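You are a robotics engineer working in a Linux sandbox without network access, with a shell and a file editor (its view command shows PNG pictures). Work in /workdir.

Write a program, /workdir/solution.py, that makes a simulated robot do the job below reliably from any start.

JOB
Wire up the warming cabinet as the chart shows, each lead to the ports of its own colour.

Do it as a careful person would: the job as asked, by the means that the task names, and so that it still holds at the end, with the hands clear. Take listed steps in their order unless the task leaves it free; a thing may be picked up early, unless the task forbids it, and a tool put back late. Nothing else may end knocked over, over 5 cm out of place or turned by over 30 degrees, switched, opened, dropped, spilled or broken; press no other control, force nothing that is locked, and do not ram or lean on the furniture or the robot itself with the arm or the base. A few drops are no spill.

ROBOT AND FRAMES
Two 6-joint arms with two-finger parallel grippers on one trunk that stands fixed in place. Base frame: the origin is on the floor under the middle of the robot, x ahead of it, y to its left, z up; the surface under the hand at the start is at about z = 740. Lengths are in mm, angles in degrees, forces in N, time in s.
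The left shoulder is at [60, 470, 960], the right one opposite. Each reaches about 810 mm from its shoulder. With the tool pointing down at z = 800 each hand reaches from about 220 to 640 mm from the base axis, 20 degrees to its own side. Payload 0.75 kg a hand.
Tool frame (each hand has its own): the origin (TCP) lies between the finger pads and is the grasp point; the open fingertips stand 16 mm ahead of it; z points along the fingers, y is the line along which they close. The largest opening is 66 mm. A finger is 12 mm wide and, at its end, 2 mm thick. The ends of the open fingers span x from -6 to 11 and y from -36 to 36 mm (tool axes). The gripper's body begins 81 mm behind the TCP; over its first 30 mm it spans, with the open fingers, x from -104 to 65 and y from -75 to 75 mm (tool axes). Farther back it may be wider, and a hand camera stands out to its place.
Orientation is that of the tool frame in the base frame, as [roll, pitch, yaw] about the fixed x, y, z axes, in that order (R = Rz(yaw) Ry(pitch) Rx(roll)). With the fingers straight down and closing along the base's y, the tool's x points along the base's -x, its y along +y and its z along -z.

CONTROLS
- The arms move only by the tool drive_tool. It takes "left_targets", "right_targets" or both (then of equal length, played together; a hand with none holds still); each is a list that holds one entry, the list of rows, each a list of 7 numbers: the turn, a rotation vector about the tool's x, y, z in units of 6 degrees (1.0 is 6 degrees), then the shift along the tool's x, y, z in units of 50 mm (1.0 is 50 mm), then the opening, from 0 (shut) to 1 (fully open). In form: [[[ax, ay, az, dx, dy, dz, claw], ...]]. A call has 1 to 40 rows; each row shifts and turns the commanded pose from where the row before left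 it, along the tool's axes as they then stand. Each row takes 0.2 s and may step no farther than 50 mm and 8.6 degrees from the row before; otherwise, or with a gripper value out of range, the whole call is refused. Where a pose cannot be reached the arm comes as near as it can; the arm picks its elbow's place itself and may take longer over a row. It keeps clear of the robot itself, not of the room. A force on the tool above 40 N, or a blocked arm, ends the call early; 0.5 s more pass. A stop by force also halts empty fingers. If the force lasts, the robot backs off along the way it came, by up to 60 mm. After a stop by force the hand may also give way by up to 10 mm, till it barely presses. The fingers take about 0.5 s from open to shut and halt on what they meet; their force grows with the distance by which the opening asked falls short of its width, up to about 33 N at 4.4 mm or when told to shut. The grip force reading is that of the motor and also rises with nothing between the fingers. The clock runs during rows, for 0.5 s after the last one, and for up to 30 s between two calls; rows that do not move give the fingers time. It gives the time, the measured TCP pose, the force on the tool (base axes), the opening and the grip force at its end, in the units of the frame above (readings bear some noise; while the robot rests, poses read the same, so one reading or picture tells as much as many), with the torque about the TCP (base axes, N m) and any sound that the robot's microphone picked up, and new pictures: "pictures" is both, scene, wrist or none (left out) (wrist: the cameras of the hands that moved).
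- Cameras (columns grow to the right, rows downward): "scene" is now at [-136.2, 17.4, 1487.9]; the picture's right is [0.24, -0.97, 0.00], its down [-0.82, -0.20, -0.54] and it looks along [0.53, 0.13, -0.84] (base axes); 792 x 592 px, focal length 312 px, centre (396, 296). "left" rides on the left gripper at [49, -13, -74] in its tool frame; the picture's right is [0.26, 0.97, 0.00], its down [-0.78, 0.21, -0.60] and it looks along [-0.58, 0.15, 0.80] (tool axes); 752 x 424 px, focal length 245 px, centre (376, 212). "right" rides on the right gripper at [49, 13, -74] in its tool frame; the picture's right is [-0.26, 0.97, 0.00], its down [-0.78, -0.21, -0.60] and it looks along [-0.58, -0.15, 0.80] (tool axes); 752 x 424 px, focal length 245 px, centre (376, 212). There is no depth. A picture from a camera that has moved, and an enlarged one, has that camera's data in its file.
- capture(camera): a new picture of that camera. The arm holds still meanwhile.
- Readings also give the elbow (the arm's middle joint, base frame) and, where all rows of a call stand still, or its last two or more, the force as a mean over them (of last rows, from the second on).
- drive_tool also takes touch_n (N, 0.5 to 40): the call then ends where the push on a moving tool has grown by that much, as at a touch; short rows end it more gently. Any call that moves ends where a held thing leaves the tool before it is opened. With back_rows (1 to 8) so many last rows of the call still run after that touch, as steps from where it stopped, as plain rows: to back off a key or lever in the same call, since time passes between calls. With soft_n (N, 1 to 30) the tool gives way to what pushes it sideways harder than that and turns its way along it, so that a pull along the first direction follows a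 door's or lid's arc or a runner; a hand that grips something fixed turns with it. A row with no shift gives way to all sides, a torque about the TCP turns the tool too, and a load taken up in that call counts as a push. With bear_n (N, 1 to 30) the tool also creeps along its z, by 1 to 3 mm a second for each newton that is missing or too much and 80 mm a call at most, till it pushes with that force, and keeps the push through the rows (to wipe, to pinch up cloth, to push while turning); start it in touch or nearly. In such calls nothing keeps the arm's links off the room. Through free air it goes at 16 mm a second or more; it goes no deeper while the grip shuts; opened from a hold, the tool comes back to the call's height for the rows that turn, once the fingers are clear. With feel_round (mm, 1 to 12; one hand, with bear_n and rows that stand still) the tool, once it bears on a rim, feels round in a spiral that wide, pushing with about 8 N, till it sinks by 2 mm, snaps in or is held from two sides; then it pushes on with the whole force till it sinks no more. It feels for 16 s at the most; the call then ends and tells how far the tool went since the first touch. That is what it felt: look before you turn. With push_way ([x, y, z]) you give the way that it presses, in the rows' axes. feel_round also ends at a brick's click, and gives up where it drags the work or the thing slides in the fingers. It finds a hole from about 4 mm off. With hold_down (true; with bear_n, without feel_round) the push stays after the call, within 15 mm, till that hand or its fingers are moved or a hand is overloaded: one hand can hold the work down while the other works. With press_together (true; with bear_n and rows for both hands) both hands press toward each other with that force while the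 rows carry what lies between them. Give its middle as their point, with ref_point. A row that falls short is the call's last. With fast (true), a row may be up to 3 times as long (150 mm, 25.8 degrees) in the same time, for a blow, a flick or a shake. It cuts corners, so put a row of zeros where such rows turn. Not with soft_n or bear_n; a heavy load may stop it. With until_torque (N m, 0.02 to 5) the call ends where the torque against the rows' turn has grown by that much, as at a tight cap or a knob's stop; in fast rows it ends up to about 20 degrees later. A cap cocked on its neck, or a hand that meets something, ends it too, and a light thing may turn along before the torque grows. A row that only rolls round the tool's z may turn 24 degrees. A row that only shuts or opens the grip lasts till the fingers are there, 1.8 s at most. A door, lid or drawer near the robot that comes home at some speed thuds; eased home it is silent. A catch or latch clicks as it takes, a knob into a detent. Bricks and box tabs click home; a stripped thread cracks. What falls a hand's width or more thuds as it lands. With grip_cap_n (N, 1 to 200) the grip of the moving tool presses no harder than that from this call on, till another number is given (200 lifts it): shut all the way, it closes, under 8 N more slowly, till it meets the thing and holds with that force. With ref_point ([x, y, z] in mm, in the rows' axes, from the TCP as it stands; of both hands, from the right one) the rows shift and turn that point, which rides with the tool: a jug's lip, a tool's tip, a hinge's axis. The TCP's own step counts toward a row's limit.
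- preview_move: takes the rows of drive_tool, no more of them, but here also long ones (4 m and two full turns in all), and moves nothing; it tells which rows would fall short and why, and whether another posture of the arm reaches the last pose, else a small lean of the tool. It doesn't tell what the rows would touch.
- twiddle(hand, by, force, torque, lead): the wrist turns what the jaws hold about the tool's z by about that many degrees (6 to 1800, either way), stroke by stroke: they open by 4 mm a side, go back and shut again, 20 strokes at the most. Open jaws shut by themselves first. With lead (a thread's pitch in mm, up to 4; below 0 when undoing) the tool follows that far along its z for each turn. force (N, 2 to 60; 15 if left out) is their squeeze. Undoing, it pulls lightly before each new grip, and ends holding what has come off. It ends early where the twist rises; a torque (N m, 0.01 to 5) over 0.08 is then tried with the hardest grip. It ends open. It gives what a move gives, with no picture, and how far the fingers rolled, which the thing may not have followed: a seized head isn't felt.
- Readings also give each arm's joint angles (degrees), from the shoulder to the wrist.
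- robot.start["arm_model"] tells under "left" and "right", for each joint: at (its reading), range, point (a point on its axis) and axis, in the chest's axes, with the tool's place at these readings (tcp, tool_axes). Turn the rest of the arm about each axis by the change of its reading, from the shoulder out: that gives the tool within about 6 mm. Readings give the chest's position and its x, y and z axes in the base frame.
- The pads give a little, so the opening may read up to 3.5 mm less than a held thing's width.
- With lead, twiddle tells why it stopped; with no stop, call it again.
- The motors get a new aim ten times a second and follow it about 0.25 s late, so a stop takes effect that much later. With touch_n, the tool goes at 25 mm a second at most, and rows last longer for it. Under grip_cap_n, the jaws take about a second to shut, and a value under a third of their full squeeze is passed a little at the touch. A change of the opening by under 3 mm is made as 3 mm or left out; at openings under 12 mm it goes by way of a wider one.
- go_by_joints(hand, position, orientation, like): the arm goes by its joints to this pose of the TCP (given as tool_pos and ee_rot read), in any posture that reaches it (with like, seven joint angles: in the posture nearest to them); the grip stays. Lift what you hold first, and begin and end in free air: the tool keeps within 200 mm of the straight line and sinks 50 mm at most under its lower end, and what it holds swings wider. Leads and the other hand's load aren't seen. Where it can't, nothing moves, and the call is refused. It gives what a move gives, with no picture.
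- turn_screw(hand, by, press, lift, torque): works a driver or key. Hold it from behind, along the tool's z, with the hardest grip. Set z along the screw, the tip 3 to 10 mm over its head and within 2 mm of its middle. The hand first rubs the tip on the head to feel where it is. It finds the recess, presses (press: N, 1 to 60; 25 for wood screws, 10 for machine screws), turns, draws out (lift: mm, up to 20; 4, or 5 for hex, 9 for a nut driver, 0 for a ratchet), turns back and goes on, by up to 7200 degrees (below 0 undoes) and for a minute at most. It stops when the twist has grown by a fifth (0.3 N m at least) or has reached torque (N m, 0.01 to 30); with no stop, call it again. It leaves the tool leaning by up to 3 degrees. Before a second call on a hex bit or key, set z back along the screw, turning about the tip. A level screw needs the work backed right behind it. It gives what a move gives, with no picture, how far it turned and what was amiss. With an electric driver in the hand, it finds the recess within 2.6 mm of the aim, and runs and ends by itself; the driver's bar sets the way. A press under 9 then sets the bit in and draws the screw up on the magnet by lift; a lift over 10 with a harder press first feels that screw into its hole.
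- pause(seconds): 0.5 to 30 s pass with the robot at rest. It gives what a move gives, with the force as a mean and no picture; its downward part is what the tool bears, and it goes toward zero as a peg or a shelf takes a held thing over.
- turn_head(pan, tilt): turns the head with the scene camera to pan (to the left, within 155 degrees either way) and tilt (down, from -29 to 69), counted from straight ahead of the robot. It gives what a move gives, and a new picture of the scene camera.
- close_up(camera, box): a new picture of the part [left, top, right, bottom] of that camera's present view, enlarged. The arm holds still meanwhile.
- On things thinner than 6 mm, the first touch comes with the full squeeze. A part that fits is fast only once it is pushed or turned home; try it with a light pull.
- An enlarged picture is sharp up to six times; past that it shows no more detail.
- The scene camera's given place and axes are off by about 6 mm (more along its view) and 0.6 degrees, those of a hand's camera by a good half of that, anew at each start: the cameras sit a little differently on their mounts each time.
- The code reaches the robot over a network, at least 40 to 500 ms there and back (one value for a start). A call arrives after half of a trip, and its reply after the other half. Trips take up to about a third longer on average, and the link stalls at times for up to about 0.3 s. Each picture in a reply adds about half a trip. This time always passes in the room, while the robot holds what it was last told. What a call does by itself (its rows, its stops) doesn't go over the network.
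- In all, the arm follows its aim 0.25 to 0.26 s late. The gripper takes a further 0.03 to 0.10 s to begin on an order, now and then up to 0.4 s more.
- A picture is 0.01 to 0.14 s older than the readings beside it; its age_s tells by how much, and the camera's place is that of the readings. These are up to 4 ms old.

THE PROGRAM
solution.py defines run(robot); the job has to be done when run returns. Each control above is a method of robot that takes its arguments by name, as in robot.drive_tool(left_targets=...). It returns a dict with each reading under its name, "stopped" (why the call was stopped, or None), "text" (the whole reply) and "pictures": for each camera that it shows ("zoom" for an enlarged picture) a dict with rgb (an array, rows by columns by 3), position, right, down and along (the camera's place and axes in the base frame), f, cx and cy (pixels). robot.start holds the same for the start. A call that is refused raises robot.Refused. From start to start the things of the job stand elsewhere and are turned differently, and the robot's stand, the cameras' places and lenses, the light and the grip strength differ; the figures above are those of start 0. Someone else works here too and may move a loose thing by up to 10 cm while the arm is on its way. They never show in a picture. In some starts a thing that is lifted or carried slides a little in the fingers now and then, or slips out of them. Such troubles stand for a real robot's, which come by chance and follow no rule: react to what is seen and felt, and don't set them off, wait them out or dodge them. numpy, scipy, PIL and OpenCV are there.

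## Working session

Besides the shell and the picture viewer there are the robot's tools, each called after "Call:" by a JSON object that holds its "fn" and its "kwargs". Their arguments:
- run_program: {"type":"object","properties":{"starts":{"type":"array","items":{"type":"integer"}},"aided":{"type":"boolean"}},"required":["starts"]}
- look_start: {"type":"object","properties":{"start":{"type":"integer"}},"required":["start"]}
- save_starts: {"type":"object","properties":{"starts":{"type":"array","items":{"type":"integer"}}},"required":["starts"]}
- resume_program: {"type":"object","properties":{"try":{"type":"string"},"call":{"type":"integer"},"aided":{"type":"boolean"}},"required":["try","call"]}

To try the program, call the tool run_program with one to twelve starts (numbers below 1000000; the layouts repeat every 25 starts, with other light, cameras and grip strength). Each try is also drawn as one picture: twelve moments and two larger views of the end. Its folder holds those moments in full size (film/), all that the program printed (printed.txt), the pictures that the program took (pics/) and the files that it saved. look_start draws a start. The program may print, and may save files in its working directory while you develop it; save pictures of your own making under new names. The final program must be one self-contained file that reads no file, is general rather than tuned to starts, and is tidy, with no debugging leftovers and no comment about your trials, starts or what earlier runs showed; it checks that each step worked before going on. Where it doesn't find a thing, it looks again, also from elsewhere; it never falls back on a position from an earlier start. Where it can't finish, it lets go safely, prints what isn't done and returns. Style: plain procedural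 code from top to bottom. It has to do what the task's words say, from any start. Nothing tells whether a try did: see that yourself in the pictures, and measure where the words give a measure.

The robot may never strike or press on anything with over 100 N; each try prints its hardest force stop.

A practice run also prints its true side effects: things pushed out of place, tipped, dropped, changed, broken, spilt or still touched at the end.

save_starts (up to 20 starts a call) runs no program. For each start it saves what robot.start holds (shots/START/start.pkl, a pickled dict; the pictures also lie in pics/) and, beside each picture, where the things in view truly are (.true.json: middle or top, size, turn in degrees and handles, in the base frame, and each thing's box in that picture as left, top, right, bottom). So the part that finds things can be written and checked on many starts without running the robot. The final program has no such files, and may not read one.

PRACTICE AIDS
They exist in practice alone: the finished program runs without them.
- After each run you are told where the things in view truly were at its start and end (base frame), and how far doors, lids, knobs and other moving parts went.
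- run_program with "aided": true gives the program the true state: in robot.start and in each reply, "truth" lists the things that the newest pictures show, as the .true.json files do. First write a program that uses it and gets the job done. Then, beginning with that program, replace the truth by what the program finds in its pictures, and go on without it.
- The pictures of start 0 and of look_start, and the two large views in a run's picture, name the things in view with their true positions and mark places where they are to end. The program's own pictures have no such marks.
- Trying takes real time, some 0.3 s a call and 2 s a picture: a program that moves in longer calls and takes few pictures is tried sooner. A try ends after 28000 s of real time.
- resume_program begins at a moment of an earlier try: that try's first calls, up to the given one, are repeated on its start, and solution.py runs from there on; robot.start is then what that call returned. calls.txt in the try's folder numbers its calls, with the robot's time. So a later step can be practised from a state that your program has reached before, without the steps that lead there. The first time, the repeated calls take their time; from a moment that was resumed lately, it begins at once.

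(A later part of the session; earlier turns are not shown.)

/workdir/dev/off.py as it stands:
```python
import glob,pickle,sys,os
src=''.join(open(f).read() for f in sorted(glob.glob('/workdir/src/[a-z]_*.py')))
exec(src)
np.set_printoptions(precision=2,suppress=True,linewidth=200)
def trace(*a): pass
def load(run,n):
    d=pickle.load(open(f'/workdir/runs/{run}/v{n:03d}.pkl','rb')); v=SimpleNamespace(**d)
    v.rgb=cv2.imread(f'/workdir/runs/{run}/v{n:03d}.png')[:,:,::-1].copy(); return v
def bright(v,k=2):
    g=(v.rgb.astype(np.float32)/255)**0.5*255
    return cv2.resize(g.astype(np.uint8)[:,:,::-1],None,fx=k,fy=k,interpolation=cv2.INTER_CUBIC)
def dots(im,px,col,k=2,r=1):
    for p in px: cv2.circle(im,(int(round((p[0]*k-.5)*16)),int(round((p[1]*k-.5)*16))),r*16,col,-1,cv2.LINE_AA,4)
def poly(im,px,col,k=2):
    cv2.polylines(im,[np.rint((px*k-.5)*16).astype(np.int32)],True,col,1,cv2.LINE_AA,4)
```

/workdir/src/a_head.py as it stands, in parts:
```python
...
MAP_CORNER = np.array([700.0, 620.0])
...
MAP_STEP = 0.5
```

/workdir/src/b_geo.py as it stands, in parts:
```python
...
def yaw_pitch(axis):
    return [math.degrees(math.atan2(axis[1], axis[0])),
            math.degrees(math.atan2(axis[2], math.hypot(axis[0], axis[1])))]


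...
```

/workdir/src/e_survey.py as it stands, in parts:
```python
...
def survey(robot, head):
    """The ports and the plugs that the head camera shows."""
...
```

Call:
{"fn": "run_program", "kwargs": {"starts": [1,2,3,4,5,6,7,8,9,10,11,12], "aided": true}}

```text
start 1: the program ran to its end; ended at 6 s after 6 calls; force stops 0; side effects: none; picture: runs/013_start1/film.png
truly, at the start (base frame, mm): red lead middle [252.0, 317.0, 744.0]; red plug middle [375.0, 332.0, 747.0], turned -123.0 degrees; red plug middle [289.0, 198.0, 747.0], turned -122.0 degrees; orange lead middle [236.0, 19.0, 742.0]; orange plug middle [306.0, 248.0, 747.0], turned -82.0 degrees; orange plug middle [381.0, -177.0, 747.0], turned -84.0 degrees; blue lead middle [262.0, -24.0, 744.0]; blue plug middle [375.0, 106.0, 747.0], turned -109.0 degrees; blue plug middle [332.0, -196.0, 747.0], turned -98.0 degrees; green lead middle [334.0, -85.0, 749.0]; green plug middle [364.0, 7.0, 747.0], turned -87.0 degrees
truly, at the end (base frame, mm): red lead middle [252.0, 317.0, 744.0]; red plug middle [375.0, 332.0, 747.0], turned -123.0 degrees; red plug middle [289.0, 198.0, 747.0], turned -122.0 degrees; orange lead middle [236.0, 19.0, 742.0]; orange plug middle [306.0, 248.0, 747.0], turned -82.0 degrees; orange plug middle [381.0, -177.0, 747.0], turned -84.0 degrees; blue lead middle [262.0, -24.0, 744.0]; blue plug middle [375.0, 106.0, 747.0], turned -109.0 degrees; blue plug middle [332.0, -196.0, 747.0], turned -98.0 degrees; green lead middle [334.0, -85.0, 749.0]; green plug middle [364.0, 7.0, 747.0], turned -87.0 degrees

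start 2: the program ran to its end; ended at 5 s after 6 calls; force stops 0; side effects: none; picture: runs/013_start2/film.png
truly, at the start (base frame, mm): red lead middle [236.0, 257.0, 744.0]; red plug middle [334.0, 333.0, 747.0], turned -91.0 degrees; red plug middle [328.0, 175.0, 747.0], turned -92.0 degrees; orange lead middle [235.0, 3.0, 743.0]; orange plug middle [362.0, 209.0, 747.0], turned -96.0 degrees; orange plug middle [320.0, -219.0, 747.0], turned -94.0 degrees; blue lead middle [260.0, -154.0, 743.0]; blue plug middle [312.0, 23.0, 747.0], turned -77.0 degrees; blue plug middle [387.0, -289.0, 747.0], turned -77.0 degrees; green lead middle [341.0, -112.0, 749.0]; green plug middle [384.0, -14.0, 747.0], turned -94.0 degrees
truly, at the end (base frame, mm): red lead middle [236.0, 257.0, 744.0]; red plug middle [334.0, 333.0, 747.0], turned -91.0 degrees; red plug middle [328.0, 175.0, 747.0], turned -92.0 degrees; orange lead middle [235.0, 3.0, 743.0]; orange plug middle [362.0, 209.0, 747.0], turned -96.0 degrees; orange plug middle [320.0, -219.0, 747.0], turned -94.0 degrees; blue lead middle [260.0, -154.0, 743.0]; blue plug middle [312.0, 23.0, 747.0], turned -77.0 degrees; blue plug middle [387.0, -289.0, 747.0], turned -77.0 degrees; green lead middle [341.0, -112.0, 749.0]; green plug middle [384.0, -14.0, 747.0], turned -94.0 degrees

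start 3: the program ran to its end; ended at 6 s after 6 calls; force stops 0; side effects: none; picture: runs/013_start3/film.png
truly, at the start (base frame, mm): red lead middle [323.0, 305.0, 743.0]; red plug middle [414.0, 390.0, 747.0], turned -87.0 degrees; red plug middle [422.0, 230.0, 747.0], turned -87.0 degrees; orange lead middle [313.0, -87.0, 742.0]; orange plug middle [420.0, 129.0, 747.0], turned -89.0 degrees; orange plug middle [411.0, -297.0, 747.0], turned -86.0 degrees; blue lead middle [284.0, -88.0, 744.0]; blue plug middle [341.0, 89.0, 747.0], turned -77.0 degrees; blue plug middle [408.0, -224.0, 747.0], turned -77.0 degrees; green lead middle [387.0, -37.0, 749.0]; green plug middle [413.0, 75.0, 747.0], turned -93.0 degrees
truly, at the end (base frame, mm): red lead middle [323.0, 305.0, 743.0]; red plug middle [414.0, 390.0, 747.0], turned -87.0 degrees; red plug middle [422.0, 230.0, 747.0], turned -87.0 degrees; orange lead middle [313.0, -87.0, 742.0]; orange plug middle [420.0, 129.0, 747.0], turned -89.0 degrees; orange plug middle [411.0, -297.0, 747.0], turned -86.0 degrees; blue lead middle [284.0, -88.0, 744.0]; blue plug middle [341.0, 89.0, 747.0], turned -77.0 degrees; blue plug middle [408.0, -224.0, 747.0], turned -77.0 degrees; green lead middle [387.0, -37.0, 749.0]; green plug middle [413.0, 75.0, 747.0], turned -93.0 degrees

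start 4: the program ran to its end; ended at 5 s after 6 calls; force stops 0; side effects: none; picture: runs/013_start4/film.png
truly, at the start (base frame, mm): red lead middle [300.0, 232.0, 743.0]; red plug middle [392.0, 316.0, 747.0], turned -88.0 degrees; red plug middle [398.0, 156.0, 747.0], turned -88.0 degrees; orange lead middle [272.0, -80.0, 742.0]; orange plug middle [425.0, 106.0, 747.0], turned -103.0 degrees; orange plug middle [328.0, -313.0, 747.0], turned -103.0 degrees; blue lead middle [306.0, -155.0, 743.0]; blue plug middle [360.0, 22.0, 747.0], turned -77.0 degrees; blue plug middle [433.0, -290.0, 747.0], turned -77.0 degrees; green lead middle [390.0, -112.0, 749.0]; green plug middle [431.0, -17.0, 747.0], turned -97.0 degrees
truly, at the end (base frame, mm): red lead middle [300.0, 232.0, 743.0]; red plug middle [392.0, 316.0, 747.0], turned -88.0 degrees; red plug middle [398.0, 156.0, 747.0], turned -88.0 degrees; orange lead middle [272.0, -80.0, 742.0]; orange plug middle [425.0, 106.0, 747.0], turned -103.0 degrees; orange plug middle [328.0, -313.0, 747.0], turned -103.0 degrees; blue lead middle [306.0, -155.0, 743.0]; blue plug middle [360.0, 22.0, 747.0], turned -77.0 degrees; blue plug middle [433.0, -290.0, 747.0], turned -77.0 degrees; green lead middle [390.0, -112.0, 749.0]; green plug middle [431.0, -17.0, 747.0], turned -97.0 degrees

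start 5: the program ran to its end; ended at 6 s after 6 calls; force stops 0; side effects: none; picture: runs/013_start5/film.png
truly, at the start (base frame, mm): red lead middle [350.0, 295.0, 743.0]; red plug middle [440.0, 380.0, 747.0], turned -87.0 degrees; red plug middle [449.0, 220.0, 747.0], turned -87.0 degrees; orange lead middle [285.0, -60.0, 743.0]; orange plug middle [389.0, 157.0, 747.0], turned -86.0 degrees; orange plug middle [401.0, -271.0, 747.0], turned -89.0 degrees; blue lead middle [277.0, -31.0, 743.0]; blue plug middle [404.0, 102.0, 747.0], turned -105.0 degrees; blue plug middle [332.0, -209.0, 747.0], turned -105.0 degrees; green lead middle [385.0, -66.0, 749.0]; green plug middle [416.0, 40.0, 747.0], turned -85.0 degrees
truly, at the end (base frame, mm): red lead middle [350.0, 295.0, 743.0]; red plug middle [440.0, 380.0, 747.0], turned -87.0 degrees; red plug middle [449.0, 220.0, 747.0], turned -87.0 degrees; orange lead middle [285.0, -60.0, 743.0]; orange plug middle [389.0, 157.0, 747.0], turned -86.0 degrees; orange plug middle [401.0, -271.0, 747.0], turned -89.0 degrees; blue lead middle [277.0, -31.0, 743.0]; blue plug middle [404.0, 102.0, 747.0], turned -105.0 degrees; blue plug middle [332.0, -209.0, 747.0], turned -105.0 degrees; green lead middle [385.0, -66.0, 749.0]; green plug middle [416.0, 40.0, 747.0], turned -85.0 degrees

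start 6: the program ran to its end; ended at 6 s after 6 calls; force stops 0; side effects: none; picture: runs/013_start6/film.png
truly, at the start (base frame, mm): red lead middle [343.0, 197.0, 743.0]; red plug middle [465.0, 222.0, 747.0], turned -119.0 degrees; red plug middle [389.0, 81.0, 747.0], turned -119.0 degrees; orange lead middle [290.0, -214.0, 742.0]; orange plug middle [407.0, -4.0, 747.0], turned -93.0 degrees; orange plug middle [386.0, -434.0, 747.0], turned -93.0 degrees; blue lead middle [310.0, -201.0, 743.0]; blue plug middle [426.0, -56.0, 747.0], turned -98.0 degrees; blue plug middle [379.0, -373.0, 747.0], turned -98.0 degrees; green lead middle [392.0, -210.0, 749.0]; green plug middle [434.0, -104.0, 747.0], turned -87.0 degrees; wiring chart middle [724.0, 133.0, 873.0], turned -90.0 degrees
truly, at the end (base frame, mm): red lead middle [343.0, 197.0, 743.0]; red plug middle [465.0, 222.0, 747.0], turned -119.0 degrees; red plug middle [389.0, 81.0, 747.0], turned -119.0 degrees; orange lead middle [290.0, -214.0, 742.0]; orange plug middle [407.0, -4.0, 747.0], turned -93.0 degrees; orange plug middle [386.0, -434.0, 747.0], turned -93.0 degrees; blue lead middle [310.0, -201.0, 743.0]; blue plug middle [426.0, -56.0, 747.0], turned -98.0 degrees; blue plug middle [379.0, -373.0, 747.0], turned -98.0 degrees; green lead middle [392.0, -210.0, 749.0]; green plug middle [434.0, -104.0, 747.0], turned -87.0 degrees

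start 7: the program ran to its end; ended at 5 s after 6 calls; force stops 0; side effects: none; picture: runs/013_start7/film.png
truly, at the start (base frame, mm): red lead middle [368.0, 310.0, 743.0]; red plug middle [426.0, 420.0, 747.0], turned -68.0 degrees; red plug middle [487.0, 272.0, 747.0], turned -68.0 degrees; orange lead middle [370.0, -22.0, 742.0]; orange plug middle [471.0, 196.0, 747.0], turned -88.0 degrees; orange plug middle [483.0, -234.0, 747.0], turned -88.0 degrees; blue lead middle [392.0, -11.0, 743.0]; blue plug middle [487.0, 148.0, 747.0], turned -91.0 degrees; blue plug middle [483.0, -173.0, 747.0], turned -91.0 degrees; green lead middle [443.0, -31.0, 749.0]; green plug middle [487.0, 67.0, 747.0], turned -82.0 degrees
truly, at the end (base frame, mm): red lead middle [368.0, 310.0, 743.0]; red plug middle [426.0, 420.0, 747.0], turned -68.0 degrees; red plug middle [487.0, 272.0, 747.0], turned -68.0 degrees; orange lead middle [370.0, -22.0, 742.0]; orange plug middle [471.0, 196.0, 747.0], turned -88.0 degrees; orange plug middle [483.0, -234.0, 747.0], turned -88.0 degrees; blue lead middle [392.0, -11.0, 743.0]; blue plug middle [487.0, 148.0, 747.0], turned -91.0 degrees; blue plug middle [483.0, -173.0, 747.0], turned -91.0 degrees; green lead middle [443.0, -31.0, 749.0]; green plug middle [487.0, 67.0, 747.0], turned -82.0 degrees

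start 8: the program ran to its end; ended at 7 s after 6 calls; force stops 0; side effects: none; picture: runs/013_start8/film.png
truly, at the start (base frame, mm): red lead middle [330.0, 241.0, 743.0]; red plug middle [415.0, 332.0, 747.0], turned -83.0 degrees; red plug middle [434.0, 173.0, 747.0], turned -83.0 degrees; orange lead middle [296.0, -141.0, 742.0]; orange plug middle [379.0, 85.0, 747.0], turned -84.0 degrees; orange plug middle [426.0, -343.0, 747.0], turned -84.0 degrees; blue lead middle [259.0, -23.0, 743.0]; blue plug middle [364.0, 130.0, 747.0], turned -94.0 degrees; blue plug middle [339.0, -189.0, 747.0], turned -94.0 degrees; green lead middle [396.0, -99.0, 749.0]; green plug middle [443.0, 3.0, 747.0], turned -96.0 degrees; wiring chart middle [699.0, 226.0, 873.0], turned -90.0 degrees
truly, at the end (base frame, mm): red lead middle [330.0, 241.0, 743.0]; red plug middle [415.0, 332.0, 747.0], turned -83.0 degrees; red plug middle [434.0, 173.0, 747.0], turned -83.0 degrees; orange lead middle [296.0, -141.0, 742.0]; orange plug middle [379.0, 85.0, 747.0], turned -84.0 degrees; orange plug middle [426.0, -343.0, 747.0], turned -84.0 degrees; blue lead middle [259.0, -23.0, 743.0]; blue plug middle [364.0, 130.0, 747.0], turned -94.0 degrees; blue plug middle [339.0, -189.0, 747.0], turned -94.0 degrees; green lead middle [396.0, -99.0, 749.0]; green plug middle [443.0, 3.0, 747.0], turned -96.0 degrees

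start 9: the program ran to its end; ended at 5 s after 6 calls; force stops 0; side effects: none; picture: runs/013_start9/film.png
truly, at the start (base frame, mm): red lead middle [403.0, 368.0, 743.0]; red plug middle [470.0, 473.0, 747.0], turned -73.0 degrees; red plug middle [517.0, 320.0, 747.0], turned -73.0 degrees; orange lead middle [345.0, -62.0, 743.0]; orange plug middle [446.0, 178.0, 747.0], turned -78.0 degrees; orange plug middle [434.0, -251.0, 747.0], turned -73.0 degrees; blue lead middle [322.0, -35.0, 743.0]; blue plug middle [398.0, 137.0, 747.0], turned -79.0 degrees; blue plug middle [434.0, -180.0, 747.0], turned -82.0 degrees; green lead middle [448.0, 1.0, 749.0]; green plug middle [497.0, 104.0, 747.0], turned -94.0 degrees
truly, at the end (base frame, mm): red lead middle [403.0, 368.0, 743.0]; red plug middle [470.0, 473.0, 747.0], turned -73.0 degrees; red plug middle [517.0, 320.0, 747.0], turned -73.0 degrees; orange lead middle [345.0, -62.0, 743.0]; orange plug middle [446.0, 178.0, 747.0], turned -78.0 degrees; orange plug middle [434.0, -251.0, 747.0], turned -73.0 degrees; blue lead middle [322.0, -35.0, 743.0]; blue plug middle [398.0, 137.0, 747.0], turned -79.0 degrees; blue plug middle [434.0, -180.0, 747.0], turned -82.0 degrees; green lead middle [448.0, 1.0, 749.0]; green plug middle [497.0, 104.0, 747.0], turned -94.0 degrees

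start 10: the program ran to its end; ended at 6 s after 6 calls; force stops 0; side effects: none; picture: runs/013_start10/film.png
truly, at the start (base frame, mm): red lead middle [237.0, 256.0, 744.0]; red plug middle [357.0, 288.0, 747.0], turned -115.0 degrees; red plug middle [288.0, 143.0, 747.0], turned -116.0 degrees; orange lead middle [227.0, -9.0, 743.0]; orange plug middle [313.0, 215.0, 747.0], turned -81.0 degrees; orange plug middle [369.0, -213.0, 747.0], turned -93.0 degrees; blue lead middle [251.0, -81.0, 743.0]; blue plug middle [373.0, 59.0, 747.0], turned -101.0 degrees; blue plug middle [314.0, -255.0, 747.0], turned -103.0 degrees; green lead middle [346.0, -109.0, 749.0]; green plug middle [395.0, -12.0, 747.0], turned -95.0 degrees; wiring chart middle [664.0, 142.0, 873.0], turned -85.0 degrees
truly, at the end (base frame, mm): red lead middle [237.0, 256.0, 744.0]; red plug middle [357.0, 288.0, 747.0], turned -115.0 degrees; red plug middle [288.0, 143.0, 747.0], turned -116.0 degrees; orange lead middle [227.0, -9.0, 743.0]; orange plug middle [313.0, 215.0, 747.0], turned -81.0 degrees; orange plug middle [369.0, -213.0, 747.0], turned -93.0 degrees; blue lead middle [251.0, -81.0, 743.0]; blue plug middle [373.0, 59.0, 747.0], turned -101.0 degrees; blue plug middle [314.0, -255.0, 747.0], turned -103.0 degrees; green lead middle [346.0, -109.0, 749.0]; green plug middle [395.0, -12.0, 747.0], turned -95.0 degrees

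start 11: the program ran to its end; ended at 8 s after 6 calls; force stops 0; side effects: none; picture: runs/013_start11/film.png
truly, at the start (base frame, mm): red lead middle [292.0, 266.0, 743.0]; red plug middle [374.0, 359.0, 747.0], turned -82.0 degrees; red plug middle [398.0, 201.0, 747.0], turned -82.0 degrees; orange lead middle [257.0, -118.0, 742.0]; orange plug middle [369.0, 95.0, 747.0], turned -91.0 degrees; orange plug middle [360.0, -335.0, 747.0], turned -91.0 degrees; blue lead middle [274.0, -110.0, 743.0]; blue plug middle [398.0, 28.0, 747.0], turned -102.0 degrees; blue plug middle [332.0, -286.0, 747.0], turned -102.0 degrees; green lead middle [335.0, -115.0, 749.0]; green plug middle [366.0, -15.0, 747.0], turned -92.0 degrees; wiring chart middle [683.0, 187.0, 873.0], turned -96.0 degrees
truly, at the end (base frame, mm): red lead middle [292.0, 266.0, 743.0]; red plug middle [374.0, 359.0, 747.0], turned -82.0 degrees; red plug middle [398.0, 201.0, 747.0], turned -82.0 degrees; orange lead middle [257.0, -118.0, 742.0]; orange plug middle [369.0, 95.0, 747.0], turned -91.0 degrees; orange plug middle [360.0, -335.0, 747.0], turned -91.0 degrees; blue lead middle [274.0, -110.0, 743.0]; blue plug middle [398.0, 28.0, 747.0], turned -102.0 degrees; blue plug middle [332.0, -286.0, 747.0], turned -102.0 degrees; green lead middle [335.0, -115.0, 749.0]; green plug middle [366.0, -15.0, 747.0], turned -92.0 degrees

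start 12: the program ran to its end; ended at 6 s after 6 calls; force stops 0; side effects: none; picture: runs/013_start12/film.png
truly, at the start (base frame, mm): red lead middle [285.0, 169.0, 743.0]; red plug middle [349.0, 275.0, 747.0], turned -71.0 degrees; red plug middle [400.0, 123.0, 747.0], turned -71.0 degrees; orange lead middle [284.0, -210.0, 742.0]; orange plug middle [333.0, 26.0, 747.0], turned -75.0 degrees; orange plug middle [442.0, -390.0, 747.0], turned -75.0 degrees; blue lead middle [315.0, -85.0, 743.0]; blue plug middle [450.0, 54.0, 747.0], turned -106.0 degrees; blue plug middle [360.0, -253.0, 747.0], turned -106.0 degrees; green lead middle [397.0, -154.0, 749.0]; green plug middle [446.0, -54.0, 747.0], turned -94.0 degrees
truly, at the end (base frame, mm): red lead middle [285.0, 169.0, 743.0]; red plug middle [349.0, 275.0, 747.0], turned -71.0 degrees; red plug middle [400.0, 123.0, 747.0], turned -71.0 degrees; orange lead middle [284.0, -210.0, 742.0]; orange plug middle [333.0, 26.0, 747.0], turned -75.0 degrees; orange plug middle [442.0, -390.0, 747.0], turned -75.0 degrees; blue lead middle [315.0, -85.0, 743.0]; blue plug middle [450.0, 54.0, 747.0], turned -106.0 degrees; blue plug middle [360.0, -253.0, 747.0], turned -106.0 degrees; green lead middle [397.0, -154.0, 749.0]; green plug middle [446.0, -54.0, 747.0], turned -94.0 degrees
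```

Call:
{"fn": "run_program", "kwargs": {"starts": [13,14,15,16,17,18,19,20,21,22,23,24], "aided": true}}

```text
start 13: the program ran to its end; ended at 5 s after 6 calls; force stops 0; side effects: none; picture: runs/014_start13/film.png
truly, at the start (base frame, mm): red lead middle [296.0, 217.0, 743.0]; red plug middle [416.0, 251.0, 747.0], turned -114.0 degrees; red plug middle [350.0, 105.0, 747.0], turned -114.0 degrees; orange lead middle [248.0, -165.0, 741.0]; orange plug middle [371.0, 41.0, 747.0], turned -94.0 degrees; orange plug middle [338.0, -387.0, 747.0], turned -94.0 degrees; blue lead middle [321.0, -78.0, 743.0]; blue plug middle [438.0, 65.0, 747.0], turned -99.0 degrees; blue plug middle [387.0, -251.0, 747.0], turned -99.0 degrees; green lead middle [389.0, -140.0, 749.0]; green plug middle [420.0, -31.0, 747.0], turned -93.0 degrees
truly, at the end (base frame, mm): red lead middle [296.0, 217.0, 743.0]; red plug middle [416.0, 251.0, 747.0], turned -114.0 degrees; red plug middle [350.0, 105.0, 747.0], turned -114.0 degrees; orange lead middle [248.0, -165.0, 741.0]; orange plug middle [371.0, 41.0, 747.0], turned -94.0 degrees; orange plug middle [338.0, -387.0, 747.0], turned -94.0 degrees; blue lead middle [321.0, -78.0, 743.0]; blue plug middle [438.0, 65.0, 747.0], turned -99.0 degrees; blue plug middle [387.0, -251.0, 747.0], turned -99.0 degrees; green lead middle [389.0, -140.0, 749.0]; green plug middle [420.0, -31.0, 747.0], turned -93.0 degrees

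start 14: the program ran to its end; ended at 7 s after 6 calls; force stops 0; side effects: none; picture: runs/014_start14/film.png
truly, at the start (base frame, mm): red lead middle [283.0, 216.0, 743.0]; red plug middle [391.0, 278.0, 747.0], turned -100.0 degrees; red plug middle [363.0, 120.0, 747.0], turned -100.0 degrees; orange lead middle [302.0, -150.0, 742.0]; orange plug middle [399.0, 57.0, 747.0], turned -94.0 degrees; orange plug middle [411.0, -372.0, 747.0], turned -92.0 degrees; blue lead middle [305.0, -148.0, 745.0]; blue plug middle [401.0, 4.0, 747.0], turned -94.0 degrees; blue plug middle [399.0, -311.0, 747.0], turned -94.0 degrees; green lead middle [335.0, -169.0, 749.0]; green plug middle [367.0, -73.0, 747.0], turned -93.0 degrees
truly, at the end (base frame, mm): red lead middle [283.0, 216.0, 743.0]; red plug middle [391.0, 278.0, 747.0], turned -100.0 degrees; red plug middle [363.0, 120.0, 747.0], turned -100.0 degrees; orange lead middle [302.0, -150.0, 742.0]; orange plug middle [399.0, 57.0, 747.0], turned -94.0 degrees; orange plug middle [411.0, -372.0, 747.0], turned -92.0 degrees; blue lead middle [305.0, -148.0, 745.0]; blue plug middle [401.0, 4.0, 747.0], turned -94.0 degrees; blue plug middle [399.0, -311.0, 747.0], turned -94.0 degrees; green lead middle [335.0, -169.0, 749.0]; green plug middle [367.0, -73.0, 747.0], turned -93.0 degrees

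start 15: the program ran to its end; ended at 6 s after 6 calls; force stops 0; side effects: none; picture: runs/014_start15/film.png
truly, at the start (base frame, mm): red lead middle [372.0, 331.0, 743.0]; red plug middle [425.0, 443.0, 747.0], turned -66.0 degrees; red plug middle [492.0, 297.0, 747.0], turned -65.0 degrees; orange lead middle [348.0, -11.0, 742.0]; orange plug middle [470.0, 196.0, 747.0], turned -94.0 degrees; orange plug middle [439.0, -233.0, 747.0], turned -94.0 degrees; blue lead middle [353.0, -42.0, 743.0]; blue plug middle [441.0, 121.0, 747.0], turned -88.0 degrees; blue plug middle [451.0, -199.0, 747.0], turned -88.0 degrees; green lead middle [441.0, -24.0, 749.0]; green plug middle [487.0, 64.0, 747.0], turned -94.0 degrees
truly, at the end (base frame, mm): red lead middle [372.0, 331.0, 743.0]; red plug middle [425.0, 443.0, 747.0], turned -66.0 degrees; red plug middle [492.0, 297.0, 747.0], turned -65.0 degrees; orange lead middle [348.0, -11.0, 742.0]; orange plug middle [470.0, 196.0, 747.0], turned -94.0 degrees; orange plug middle [439.0, -233.0, 747.0], turned -94.0 degrees; blue lead middle [353.0, -42.0, 743.0]; blue plug middle [441.0, 121.0, 747.0], turned -88.0 degrees; blue plug middle [451.0, -199.0, 747.0], turned -88.0 degrees; green lead middle [441.0, -24.0, 749.0]; green plug middle [487.0, 64.0, 747.0], turned -94.0 degrees

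start 16: the program ran to its end; ended at 5 s after 6 calls; force stops 0; side effects: none; picture: runs/014_start16/film.png
truly, at the start (base frame, mm): red lead middle [369.0, 355.0, 743.0]; red plug middle [459.0, 441.0, 747.0], turned -86.0 degrees; red plug middle [469.0, 281.0, 747.0], turned -86.0 degrees; orange lead middle [292.0, -10.0, 743.0]; orange plug middle [374.0, 214.0, 747.0], turned -86.0 degrees; orange plug middle [414.0, -213.0, 747.0], turned -84.0 degrees; blue lead middle [269.0, 7.0, 743.0]; blue plug middle [393.0, 143.0, 747.0], turned -97.0 degrees; blue plug middle [335.0, -171.0, 747.0], turned -109.0 degrees; green lead middle [392.0, -32.0, 749.0]; green plug middle [436.0, 61.0, 747.0], turned -86.0 degrees
truly, at the end (base frame, mm): red lead middle [369.0, 355.0, 743.0]; red plug middle [459.0, 441.0, 747.0], turned -86.0 degrees; red plug middle [469.0, 281.0, 747.0], turned -86.0 degrees; orange lead middle [292.0, -10.0, 743.0]; orange plug middle [374.0, 214.0, 747.0], turned -86.0 degrees; orange plug middle [414.0, -213.0, 747.0], turned -84.0 degrees; blue lead middle [269.0, 7.0, 743.0]; blue plug middle [393.0, 143.0, 747.0], turned -97.0 degrees; blue plug middle [335.0, -171.0, 747.0], turned -109.0 degrees; green lead middle [392.0, -32.0, 749.0]; green plug middle [436.0, 61.0, 747.0], turned -86.0 degrees

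start 17: the program ran to its end; ended at 6 s after 6 calls; force stops 0; side effects: none; picture: runs/014_start17/film.png
truly, at the start (base frame, mm): red lead middle [229.0, 167.0, 743.0]; red plug middle [332.0, 236.0, 747.0], turned -96.0 degrees; red plug middle [315.0, 77.0, 747.0], turned -96.0 degrees; orange lead middle [240.0, -198.0, 743.0]; orange plug middle [343.0, 23.0, 747.0], turned -84.0 degrees; orange plug middle [359.0, -406.0, 747.0], turned -90.0 degrees; blue lead middle [264.0, -175.0, 743.0]; blue plug middle [395.0, -43.0, 747.0], turned -105.0 degrees; blue plug middle [311.0, -352.0, 747.0], turned -105.0 degrees; green lead middle [332.0, -214.0, 749.0]; green plug middle [356.0, -110.0, 747.0], turned -89.0 degrees; wiring chart middle [708.0, 57.0, 873.0], turned -91.0 degrees
truly, at the end (base frame, mm): red lead middle [229.0, 167.0, 743.0]; red plug middle [332.0, 236.0, 747.0], turned -96.0 degrees; red plug middle [315.0, 77.0, 747.0], turned -96.0 degrees; orange lead middle [240.0, -198.0, 743.0]; orange plug middle [343.0, 23.0, 747.0], turned -84.0 degrees; orange plug middle [359.0, -406.0, 747.0], turned -90.0 degrees; blue lead middle [264.0, -175.0, 743.0]; blue plug middle [395.0, -43.0, 747.0], turned -105.0 degrees; blue plug middle [311.0, -352.0, 747.0], turned -105.0 degrees; green lead middle [332.0, -214.0, 749.0]; green plug middle [356.0, -110.0, 747.0], turned -89.0 degrees

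start 18: the program ran to its end; ended at 6 s after 6 calls; force stops 0; side effects: none; picture: runs/014_start18/film.png
truly, at the start (base frame, mm): red lead middle [274.0, 282.0, 743.0]; red plug middle [368.0, 364.0, 747.0], turned -89.0 degrees; red plug middle [371.0, 204.0, 747.0], turned -89.0 degrees; orange lead middle [285.0, -115.0, 742.0]; orange plug middle [388.0, 88.0, 747.0], turned -102.0 degrees; orange plug middle [360.0, -339.0, 747.0], turned -93.0 degrees; blue lead middle [271.0, -99.0, 744.0]; blue plug middle [384.0, 46.0, 747.0], turned -98.0 degrees; blue plug middle [344.0, -270.0, 747.0], turned -98.0 degrees; green lead middle [346.0, -95.0, 749.0]; green plug middle [391.0, 8.0, 747.0], turned -96.0 degrees
truly, at the end (base frame, mm): red lead middle [274.0, 282.0, 743.0]; red plug middle [368.0, 364.0, 747.0], turned -89.0 degrees; red plug middle [371.0, 204.0, 747.0], turned -89.0 degrees; orange lead middle [285.0, -115.0, 742.0]; orange plug middle [388.0, 88.0, 747.0], turned -102.0 degrees; orange plug middle [360.0, -339.0, 747.0], turned -93.0 degrees; blue lead middle [271.0, -99.0, 744.0]; blue plug middle [384.0, 46.0, 747.0], turned -98.0 degrees; blue plug middle [344.0, -270.0, 747.0], turned -98.0 degrees; green lead middle [346.0, -95.0, 749.0]; green plug middle [391.0, 8.0, 747.0], turned -96.0 degrees

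start 19: the program ran to its end; ended at 5 s after 6 calls; force stops 0; side effects: none; picture: runs/014_start19/film.png
truly, at the start (base frame, mm): red lead middle [242.0, 116.0, 743.0]; red plug middle [303.0, 224.0, 747.0], turned -69.0 degrees; red plug middle [359.0, 74.0, 747.0], turned -69.0 degrees; orange lead middle [260.0, -234.0, 742.0]; orange plug middle [370.0, -20.0, 747.0], turned -91.0 degrees; orange plug middle [364.0, -450.0, 747.0], turned -91.0 degrees; blue lead middle [259.0, -237.0, 745.0]; blue plug middle [317.0, -59.0, 747.0], turned -76.0 degrees; blue plug middle [384.0, -372.0, 747.0], turned -78.0 degrees; green lead middle [347.0, -207.0, 749.0]; green plug middle [394.0, -97.0, 747.0], turned -83.0 degrees; wiring chart middle [679.0, 131.0, 873.0], turned -99.0 degrees
truly, at the end (base frame, mm): red lead middle [242.0, 116.0, 743.0]; red plug middle [303.0, 224.0, 747.0], turned -69.0 degrees; red plug middle [359.0, 74.0, 747.0], turned -69.0 degrees; orange lead middle [260.0, -234.0, 742.0]; orange plug middle [370.0, -20.0, 747.0], turned -91.0 degrees; orange plug middle [364.0, -450.0, 747.0], turned -91.0 degrees; blue lead middle [259.0, -237.0, 745.0]; blue plug middle [317.0, -59.0, 747.0], turned -76.0 degrees; blue plug middle [384.0, -372.0, 747.0], turned -78.0 degrees; green lead middle [347.0, -207.0, 749.0]; green plug middle [394.0, -97.0, 747.0], turned -83.0 degrees

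start 20: the program ran to its end; ended at 6 s after 6 calls; force stops 0; side effects: none; picture: runs/014_start20/film.png
truly, at the start (base frame, mm): red lead middle [376.0, 265.0, 743.0]; red plug middle [481.0, 332.0, 747.0], turned -98.0 degrees; red plug middle [459.0, 173.0, 747.0], turned -98.0 degrees; orange lead middle [336.0, -68.0, 742.0]; orange plug middle [461.0, 132.0, 747.0], turned -99.0 degrees; orange plug middle [421.0, -293.0, 747.0], turned -96.0 degrees; blue lead middle [293.0, -56.0, 744.0]; blue plug middle [427.0, 68.0, 747.0], turned -107.0 degrees; blue plug middle [339.0, -236.0, 747.0], turned -106.0 degrees; green lead middle [391.0, -182.0, 749.0]; green plug middle [434.0, -93.0, 747.0], turned -91.0 degrees
truly, at the end (base frame, mm): red lead middle [376.0, 265.0, 743.0]; red plug middle [481.0, 332.0, 747.0], turned -98.0 degrees; red plug middle [459.0, 173.0, 747.0], turned -98.0 degrees; orange lead middle [336.0, -68.0, 742.0]; orange plug middle [461.0, 132.0, 747.0], turned -99.0 degrees; orange plug middle [421.0, -293.0, 747.0], turned -96.0 degrees; blue lead middle [293.0, -56.0, 744.0]; blue plug middle [427.0, 68.0, 747.0], turned -107.0 degrees; blue plug middle [339.0, -236.0, 747.0], turned -106.0 degrees; green lead middle [391.0, -182.0, 749.0]; green plug middle [434.0, -93.0, 747.0], turned -91.0 degrees

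start 21: the program ran to its end; ended at 5 s after 6 calls; force stops 0; side effects: none; picture: runs/014_start21/film.png
truly, at the start (base frame, mm): red lead middle [340.0, 299.0, 743.0]; red plug middle [449.0, 357.0, 747.0], turned -102.0 degrees; red plug middle [416.0, 201.0, 747.0], turned -102.0 degrees; orange lead middle [243.0, -99.0, 739.0]; orange plug middle [375.0, 101.0, 747.0], turned -97.0 degrees; orange plug middle [322.0, -324.0, 747.0], turned -97.0 degrees; blue lead middle [324.0, -25.0, 743.0]; blue plug middle [443.0, 116.0, 747.0], turned -100.0 degrees; blue plug middle [387.0, -199.0, 747.0], turned -100.0 degrees; green lead middle [392.0, -94.0, 749.0]; green plug middle [430.0, 13.0, 747.0], turned -95.0 degrees
truly, at the end (base frame, mm): red lead middle [340.0, 299.0, 743.0]; red plug middle [449.0, 357.0, 747.0], turned -102.0 degrees; red plug middle [416.0, 201.0, 747.0], turned -102.0 degrees; orange lead middle [243.0, -99.0, 739.0]; orange plug middle [375.0, 101.0, 747.0], turned -97.0 degrees; orange plug middle [322.0, -324.0, 747.0], turned -97.0 degrees; blue lead middle [324.0, -25.0, 743.0]; blue plug middle [443.0, 116.0, 747.0], turned -100.0 degrees; blue plug middle [387.0, -199.0, 747.0], turned -100.0 degrees; green lead middle [392.0, -94.0, 749.0]; green plug middle [430.0, 13.0, 747.0], turned -95.0 degrees

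start 22: the program ran to its end; ended at 7 s after 6 calls; force stops 0; side effects: none; picture: runs/014_start22/film.png
truly, at the start (base frame, mm): red lead middle [286.0, 258.0, 743.0]; red plug middle [392.0, 324.0, 747.0], turned -98.0 degrees; red plug middle [368.0, 165.0, 747.0], turned -98.0 degrees; orange lead middle [290.0, -159.0, 742.0]; orange plug middle [367.0, 69.0, 747.0], turned -82.0 degrees; orange plug middle [425.0, -357.0, 747.0], turned -82.0 degrees; blue lead middle [326.0, -99.0, 743.0]; blue plug middle [435.0, 51.0, 747.0], turned -96.0 degrees; blue plug middle [401.0, -267.0, 747.0], turned -96.0 degrees; green lead middle [383.0, -103.0, 749.0]; green plug middle [407.0, -1.0, 747.0], turned -96.0 degrees
truly, at the end (base frame, mm): red lead middle [286.0, 258.0, 743.0]; red plug middle [392.0, 324.0, 747.0], turned -98.0 degrees; red plug middle [368.0, 165.0, 747.0], turned -98.0 degrees; orange lead middle [290.0, -159.0, 742.0]; orange plug middle [367.0, 69.0, 747.0], turned -82.0 degrees; orange plug middle [425.0, -357.0, 747.0], turned -82.0 degrees; blue lead middle [326.0, -99.0, 743.0]; blue plug middle [435.0, 51.0, 747.0], turned -96.0 degrees; blue plug middle [401.0, -267.0, 747.0], turned -96.0 degrees; green lead middle [383.0, -103.0, 749.0]; green plug middle [407.0, -1.0, 747.0], turned -96.0 degrees

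start 23: the program ran to its end; ended at 6 s after 6 calls; force stops 0; side effects: none; picture: runs/014_start23/film.png
truly, at the start (base frame, mm): red lead middle [278.0, 151.0, 743.0]; red plug middle [354.0, 250.0, 747.0], turned -78.0 degrees; red plug middle [388.0, 94.0, 747.0], turned -78.0 degrees; orange lead middle [257.0, -257.0, 742.0]; orange plug middle [314.0, -23.0, 747.0], turned -77.0 degrees; orange plug middle [409.0, -443.0, 747.0], turned -77.0 degrees; blue lead middle [305.0, -205.0, 743.0]; blue plug middle [394.0, -43.0, 747.0], turned -89.0 degrees; blue plug middle [401.0, -363.0, 747.0], turned -89.0 degrees; green lead middle [343.0, -212.0, 749.0]; green plug middle [389.0, -116.0, 747.0], turned -93.0 degrees; wiring chart middle [707.0, 73.0, 873.0], turned -104.0 degrees
truly, at the end (base frame, mm): red lead middle [278.0, 151.0, 743.0]; red plug middle [354.0, 250.0, 747.0], turned -78.0 degrees; red plug middle [388.0, 94.0, 747.0], turned -78.0 degrees; orange lead middle [257.0, -257.0, 742.0]; orange plug middle [314.0, -23.0, 747.0], turned -77.0 degrees; orange plug middle [409.0, -443.0, 747.0], turned -77.0 degrees; blue lead middle [305.0, -205.0, 743.0]; blue plug middle [394.0, -43.0, 747.0], turned -89.0 degrees; blue plug middle [401.0, -363.0, 747.0], turned -89.0 degrees; green lead middle [343.0, -212.0, 749.0]; green plug middle [389.0, -116.0, 747.0], turned -93.0 degrees

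start 24: the program ran to its end; ended at 6 s after 6 calls; force stops 0; side effects: none; picture: runs/014_start24/film.png
truly, at the start (base frame, mm): red lead middle [318.0, 174.0, 743.0]; red plug middle [358.0, 292.0, 747.0], turned -59.0 degrees; red plug middle [441.0, 155.0, 747.0], turned -59.0 degrees; orange lead middle [279.0, -156.0, 743.0]; orange plug middle [414.0, 42.0, 747.0], turned -95.0 degrees; orange plug middle [358.0, -384.0, 747.0], turned -100.0 degrees; blue lead middle [284.0, -146.0, 744.0]; blue plug middle [405.0, -5.0, 747.0], turned -101.0 degrees; blue plug middle [345.0, -321.0, 747.0], turned -102.0 degrees; green lead middle [395.0, -161.0, 749.0]; green plug middle [445.0, -63.0, 747.0], turned -90.0 degrees
truly, at the end (base frame, mm): red lead middle [318.0, 174.0, 743.0]; red plug middle [358.0, 292.0, 747.0], turned -59.0 degrees; red plug middle [441.0, 155.0, 747.0], turned -59.0 degrees; orange lead middle [279.0, -156.0, 743.0]; orange plug middle [414.0, 42.0, 747.0], turned -95.0 degrees; orange plug middle [358.0, -384.0, 747.0], turned -100.0 degrees; blue lead middle [284.0, -146.0, 744.0]; blue plug middle [405.0, -5.0, 747.0], turned -101.0 degrees; blue plug middle [345.0, -321.0, 747.0], turned -102.0 degrees; green lead middle [395.0, -161.0, 749.0]; green plug middle [445.0, -63.0, 747.0], turned -90.0 degrees
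```

```bash
cd /workdir && cat > dev/sv.py <<'E'
exec(open('/workdir/dev/off.py').read())
import json
def rundir(s): return f'/workdir/runs/0{13 if s<13 else 14}_start{s}'
def true_plugs(s):
    out={}
    for f in glob.glob(f'/workdir/shots/{s}/pics/*.true.json'):
        d=json.load(open(f)); d=d['things'] if isinstance(d,dict) else d
        for t in d:
            if t['name'].endswith('plug'): out[(t['name'].split()[0],tuple(t['centre']))]=t['yaw']+90
    return out
if __name__=='__main__':
  for s in range(1,25):
    head,ports,plugs=pickle.load(open(rundir(s)+'/survey.pkl','rb'))
    ports.sort(key=lambda p:-p.centre[1])
    T=true_plugs(s); err=[];ye=[]
    for p in plugs:
        k=min((k for k in T if k[0]==p.colour),key=lambda k:np.linalg.norm(p.centre-k[1]))
        err.append(np.linalg.norm(p.centre-k[1])); ye.append(abs((yaw_pitch(p.axis)[0]-T[k]+180)%360-180))
    print(s,' '.join('%s%d,%d'%(p.colour[0],*p.centre[:2]) for p in ports),'|',len(plugs),'err %.0f yaw %.0f'%(max(err),max(ye)))
E
python dev/sv.py
```

```text
1 r464,317 r465,161 o465,110 b465,60 g465,9 o465,-203 b465,-263 | 7 err 24 yaw 3
2 r451,275 r451,119 o450,69 b450,19 g450,-30 o449,-239 b448,-299 | 7 err 12 yaw 2
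3 r499,324 r497,168 o496,118 b495,69 g495,19 o491,-188 b490,-247 | 7 err 10 yaw 3
4 r486,257 r487,104 o487,55 b487,5 g488,-43 o488,-253 b489,-313 | 7 err 13 yaw 3
5 r507,315 r506,160 o505,110 b505,60 g504,10 o502,-200 b501,-260 | 8 err 294 yaw 76
6 r504,172 r503,16 o503,-33 b502,-83 g502,-133 o500,-342 b500,-402 | 7 err 12 yaw 4
7 r564,385 r565,225 o565,173 b566,121 g566,69 o567,-148 b567,-210 | 7 err 24 yaw 3
8 r491,277 r489,121 o489,71 b488,21 g488,-28 o485,-237 b485,-297 | 7 err 11 yaw 4
9 r544,366 r544,213 o544,164 b544,114 g544,65 o544,-141 b544,-200 | 7 err 7 yaw 4
10 r449,268 r449,113 o449,63 b449,13 g449,-35 o448,-245 b448,-305 | 7 err 7 yaw 2
11 r438,277 r439,121 o439,71 b440,22 g440,-28 o441,-238 b441,-297 | 7 err 9 yaw 3
12 r491,225 r489,67 o488,16 b488,-34 g487,-84 o484,-297 b483,-357 | 7 err 11 yaw 5
13 r498,219 r496,61 o496,10 b495,-40 g495,-90 o492,-304 b492,-365 | 7 err 10 yaw 4
14 r448,210 r446,55 o445,6 b444,-43 g444,-93 o440,-302 b439,-362 | 8 err 297 yaw 95
15 r557,376 r557,218 o557,168 b557,117 g557,66 o556,-146 b556,-207 | 7 err 17 yaw 2
16 r495,368 r495,214 o495,164 b495,114 g495,65 o494,-143 b494,-202 | 7 err 5 yaw 3
17 r430,161 r429,9 o429,-40 b429,-89 g428,-138 o427,-345 b427,-405 | 7 err 14 yaw 2
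18 r443,271 r443,115 o444,65 b444,14 g444,-35 o445,-246 b445,-306 | 7 err 4 yaw 3
19 r443,162 r445,5 o445,-44 b446,-95 g447,-145 o449,-358 b450,-419 | 7 err 16 yaw 4
20 r490,219 r489,65 o489,16 b489,-33 g489,-83 o488,-291 b488,-351 | 7 err 4 yaw 3
21 r489,275 r488,118 o488,67 b488,16 g488,-34 o487,-247 b486,-307 | 7 err 10 yaw 4
22 r492,270 r492,116 o492,66 b492,16 g492,-33 o492,-241 b491,-301 | 7 err 4 yaw 3
23 r421,156 r422,3 o422,-46 b422,-96 g423,-145 o424,-354 b425,-414 | 7 err 24 yaw 4
24 r488,203 r488,50 o489,0 b489,-49 g489,-98 o490,-308 b490,-368 | 7 err 16 yaw 2
```

```bash
cd /workdir && cat > /tmp/g.py <<'E'
__name__='x'
exec(open('/workdir/dev/sv.py').read())
ims=[]
for s in (5,14,1,3,13,21,23,2):
    head,ports,plugs=pickle.load(open(rundir(s)+'/survey.pkl','rb'))
    im=cv2.imread(rundir(s)+'/map.png')
    for p in plugs:
        px=((MAP_CORNER-p.centre[:2])/MAP_STEP)[::-1]
        cv2.circle(im,tuple(int(x) for x in px),50,(255,0,255),2)
    cv2.putText(im,str(s),(300,260),0,2,(0,255,255),3)
    ims.append(cv2.resize(im[200:,250:2230],None,fx=.45,fy=.45,interpolation=cv2.INTER_AREA))
cv2.imwrite('/tmp/m.png',np.vstack([np.hstack(ims[i:i+2]) for i in (0,2,4,6)]))
E
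python /tmp/g.py
```

```text
(no output)
```

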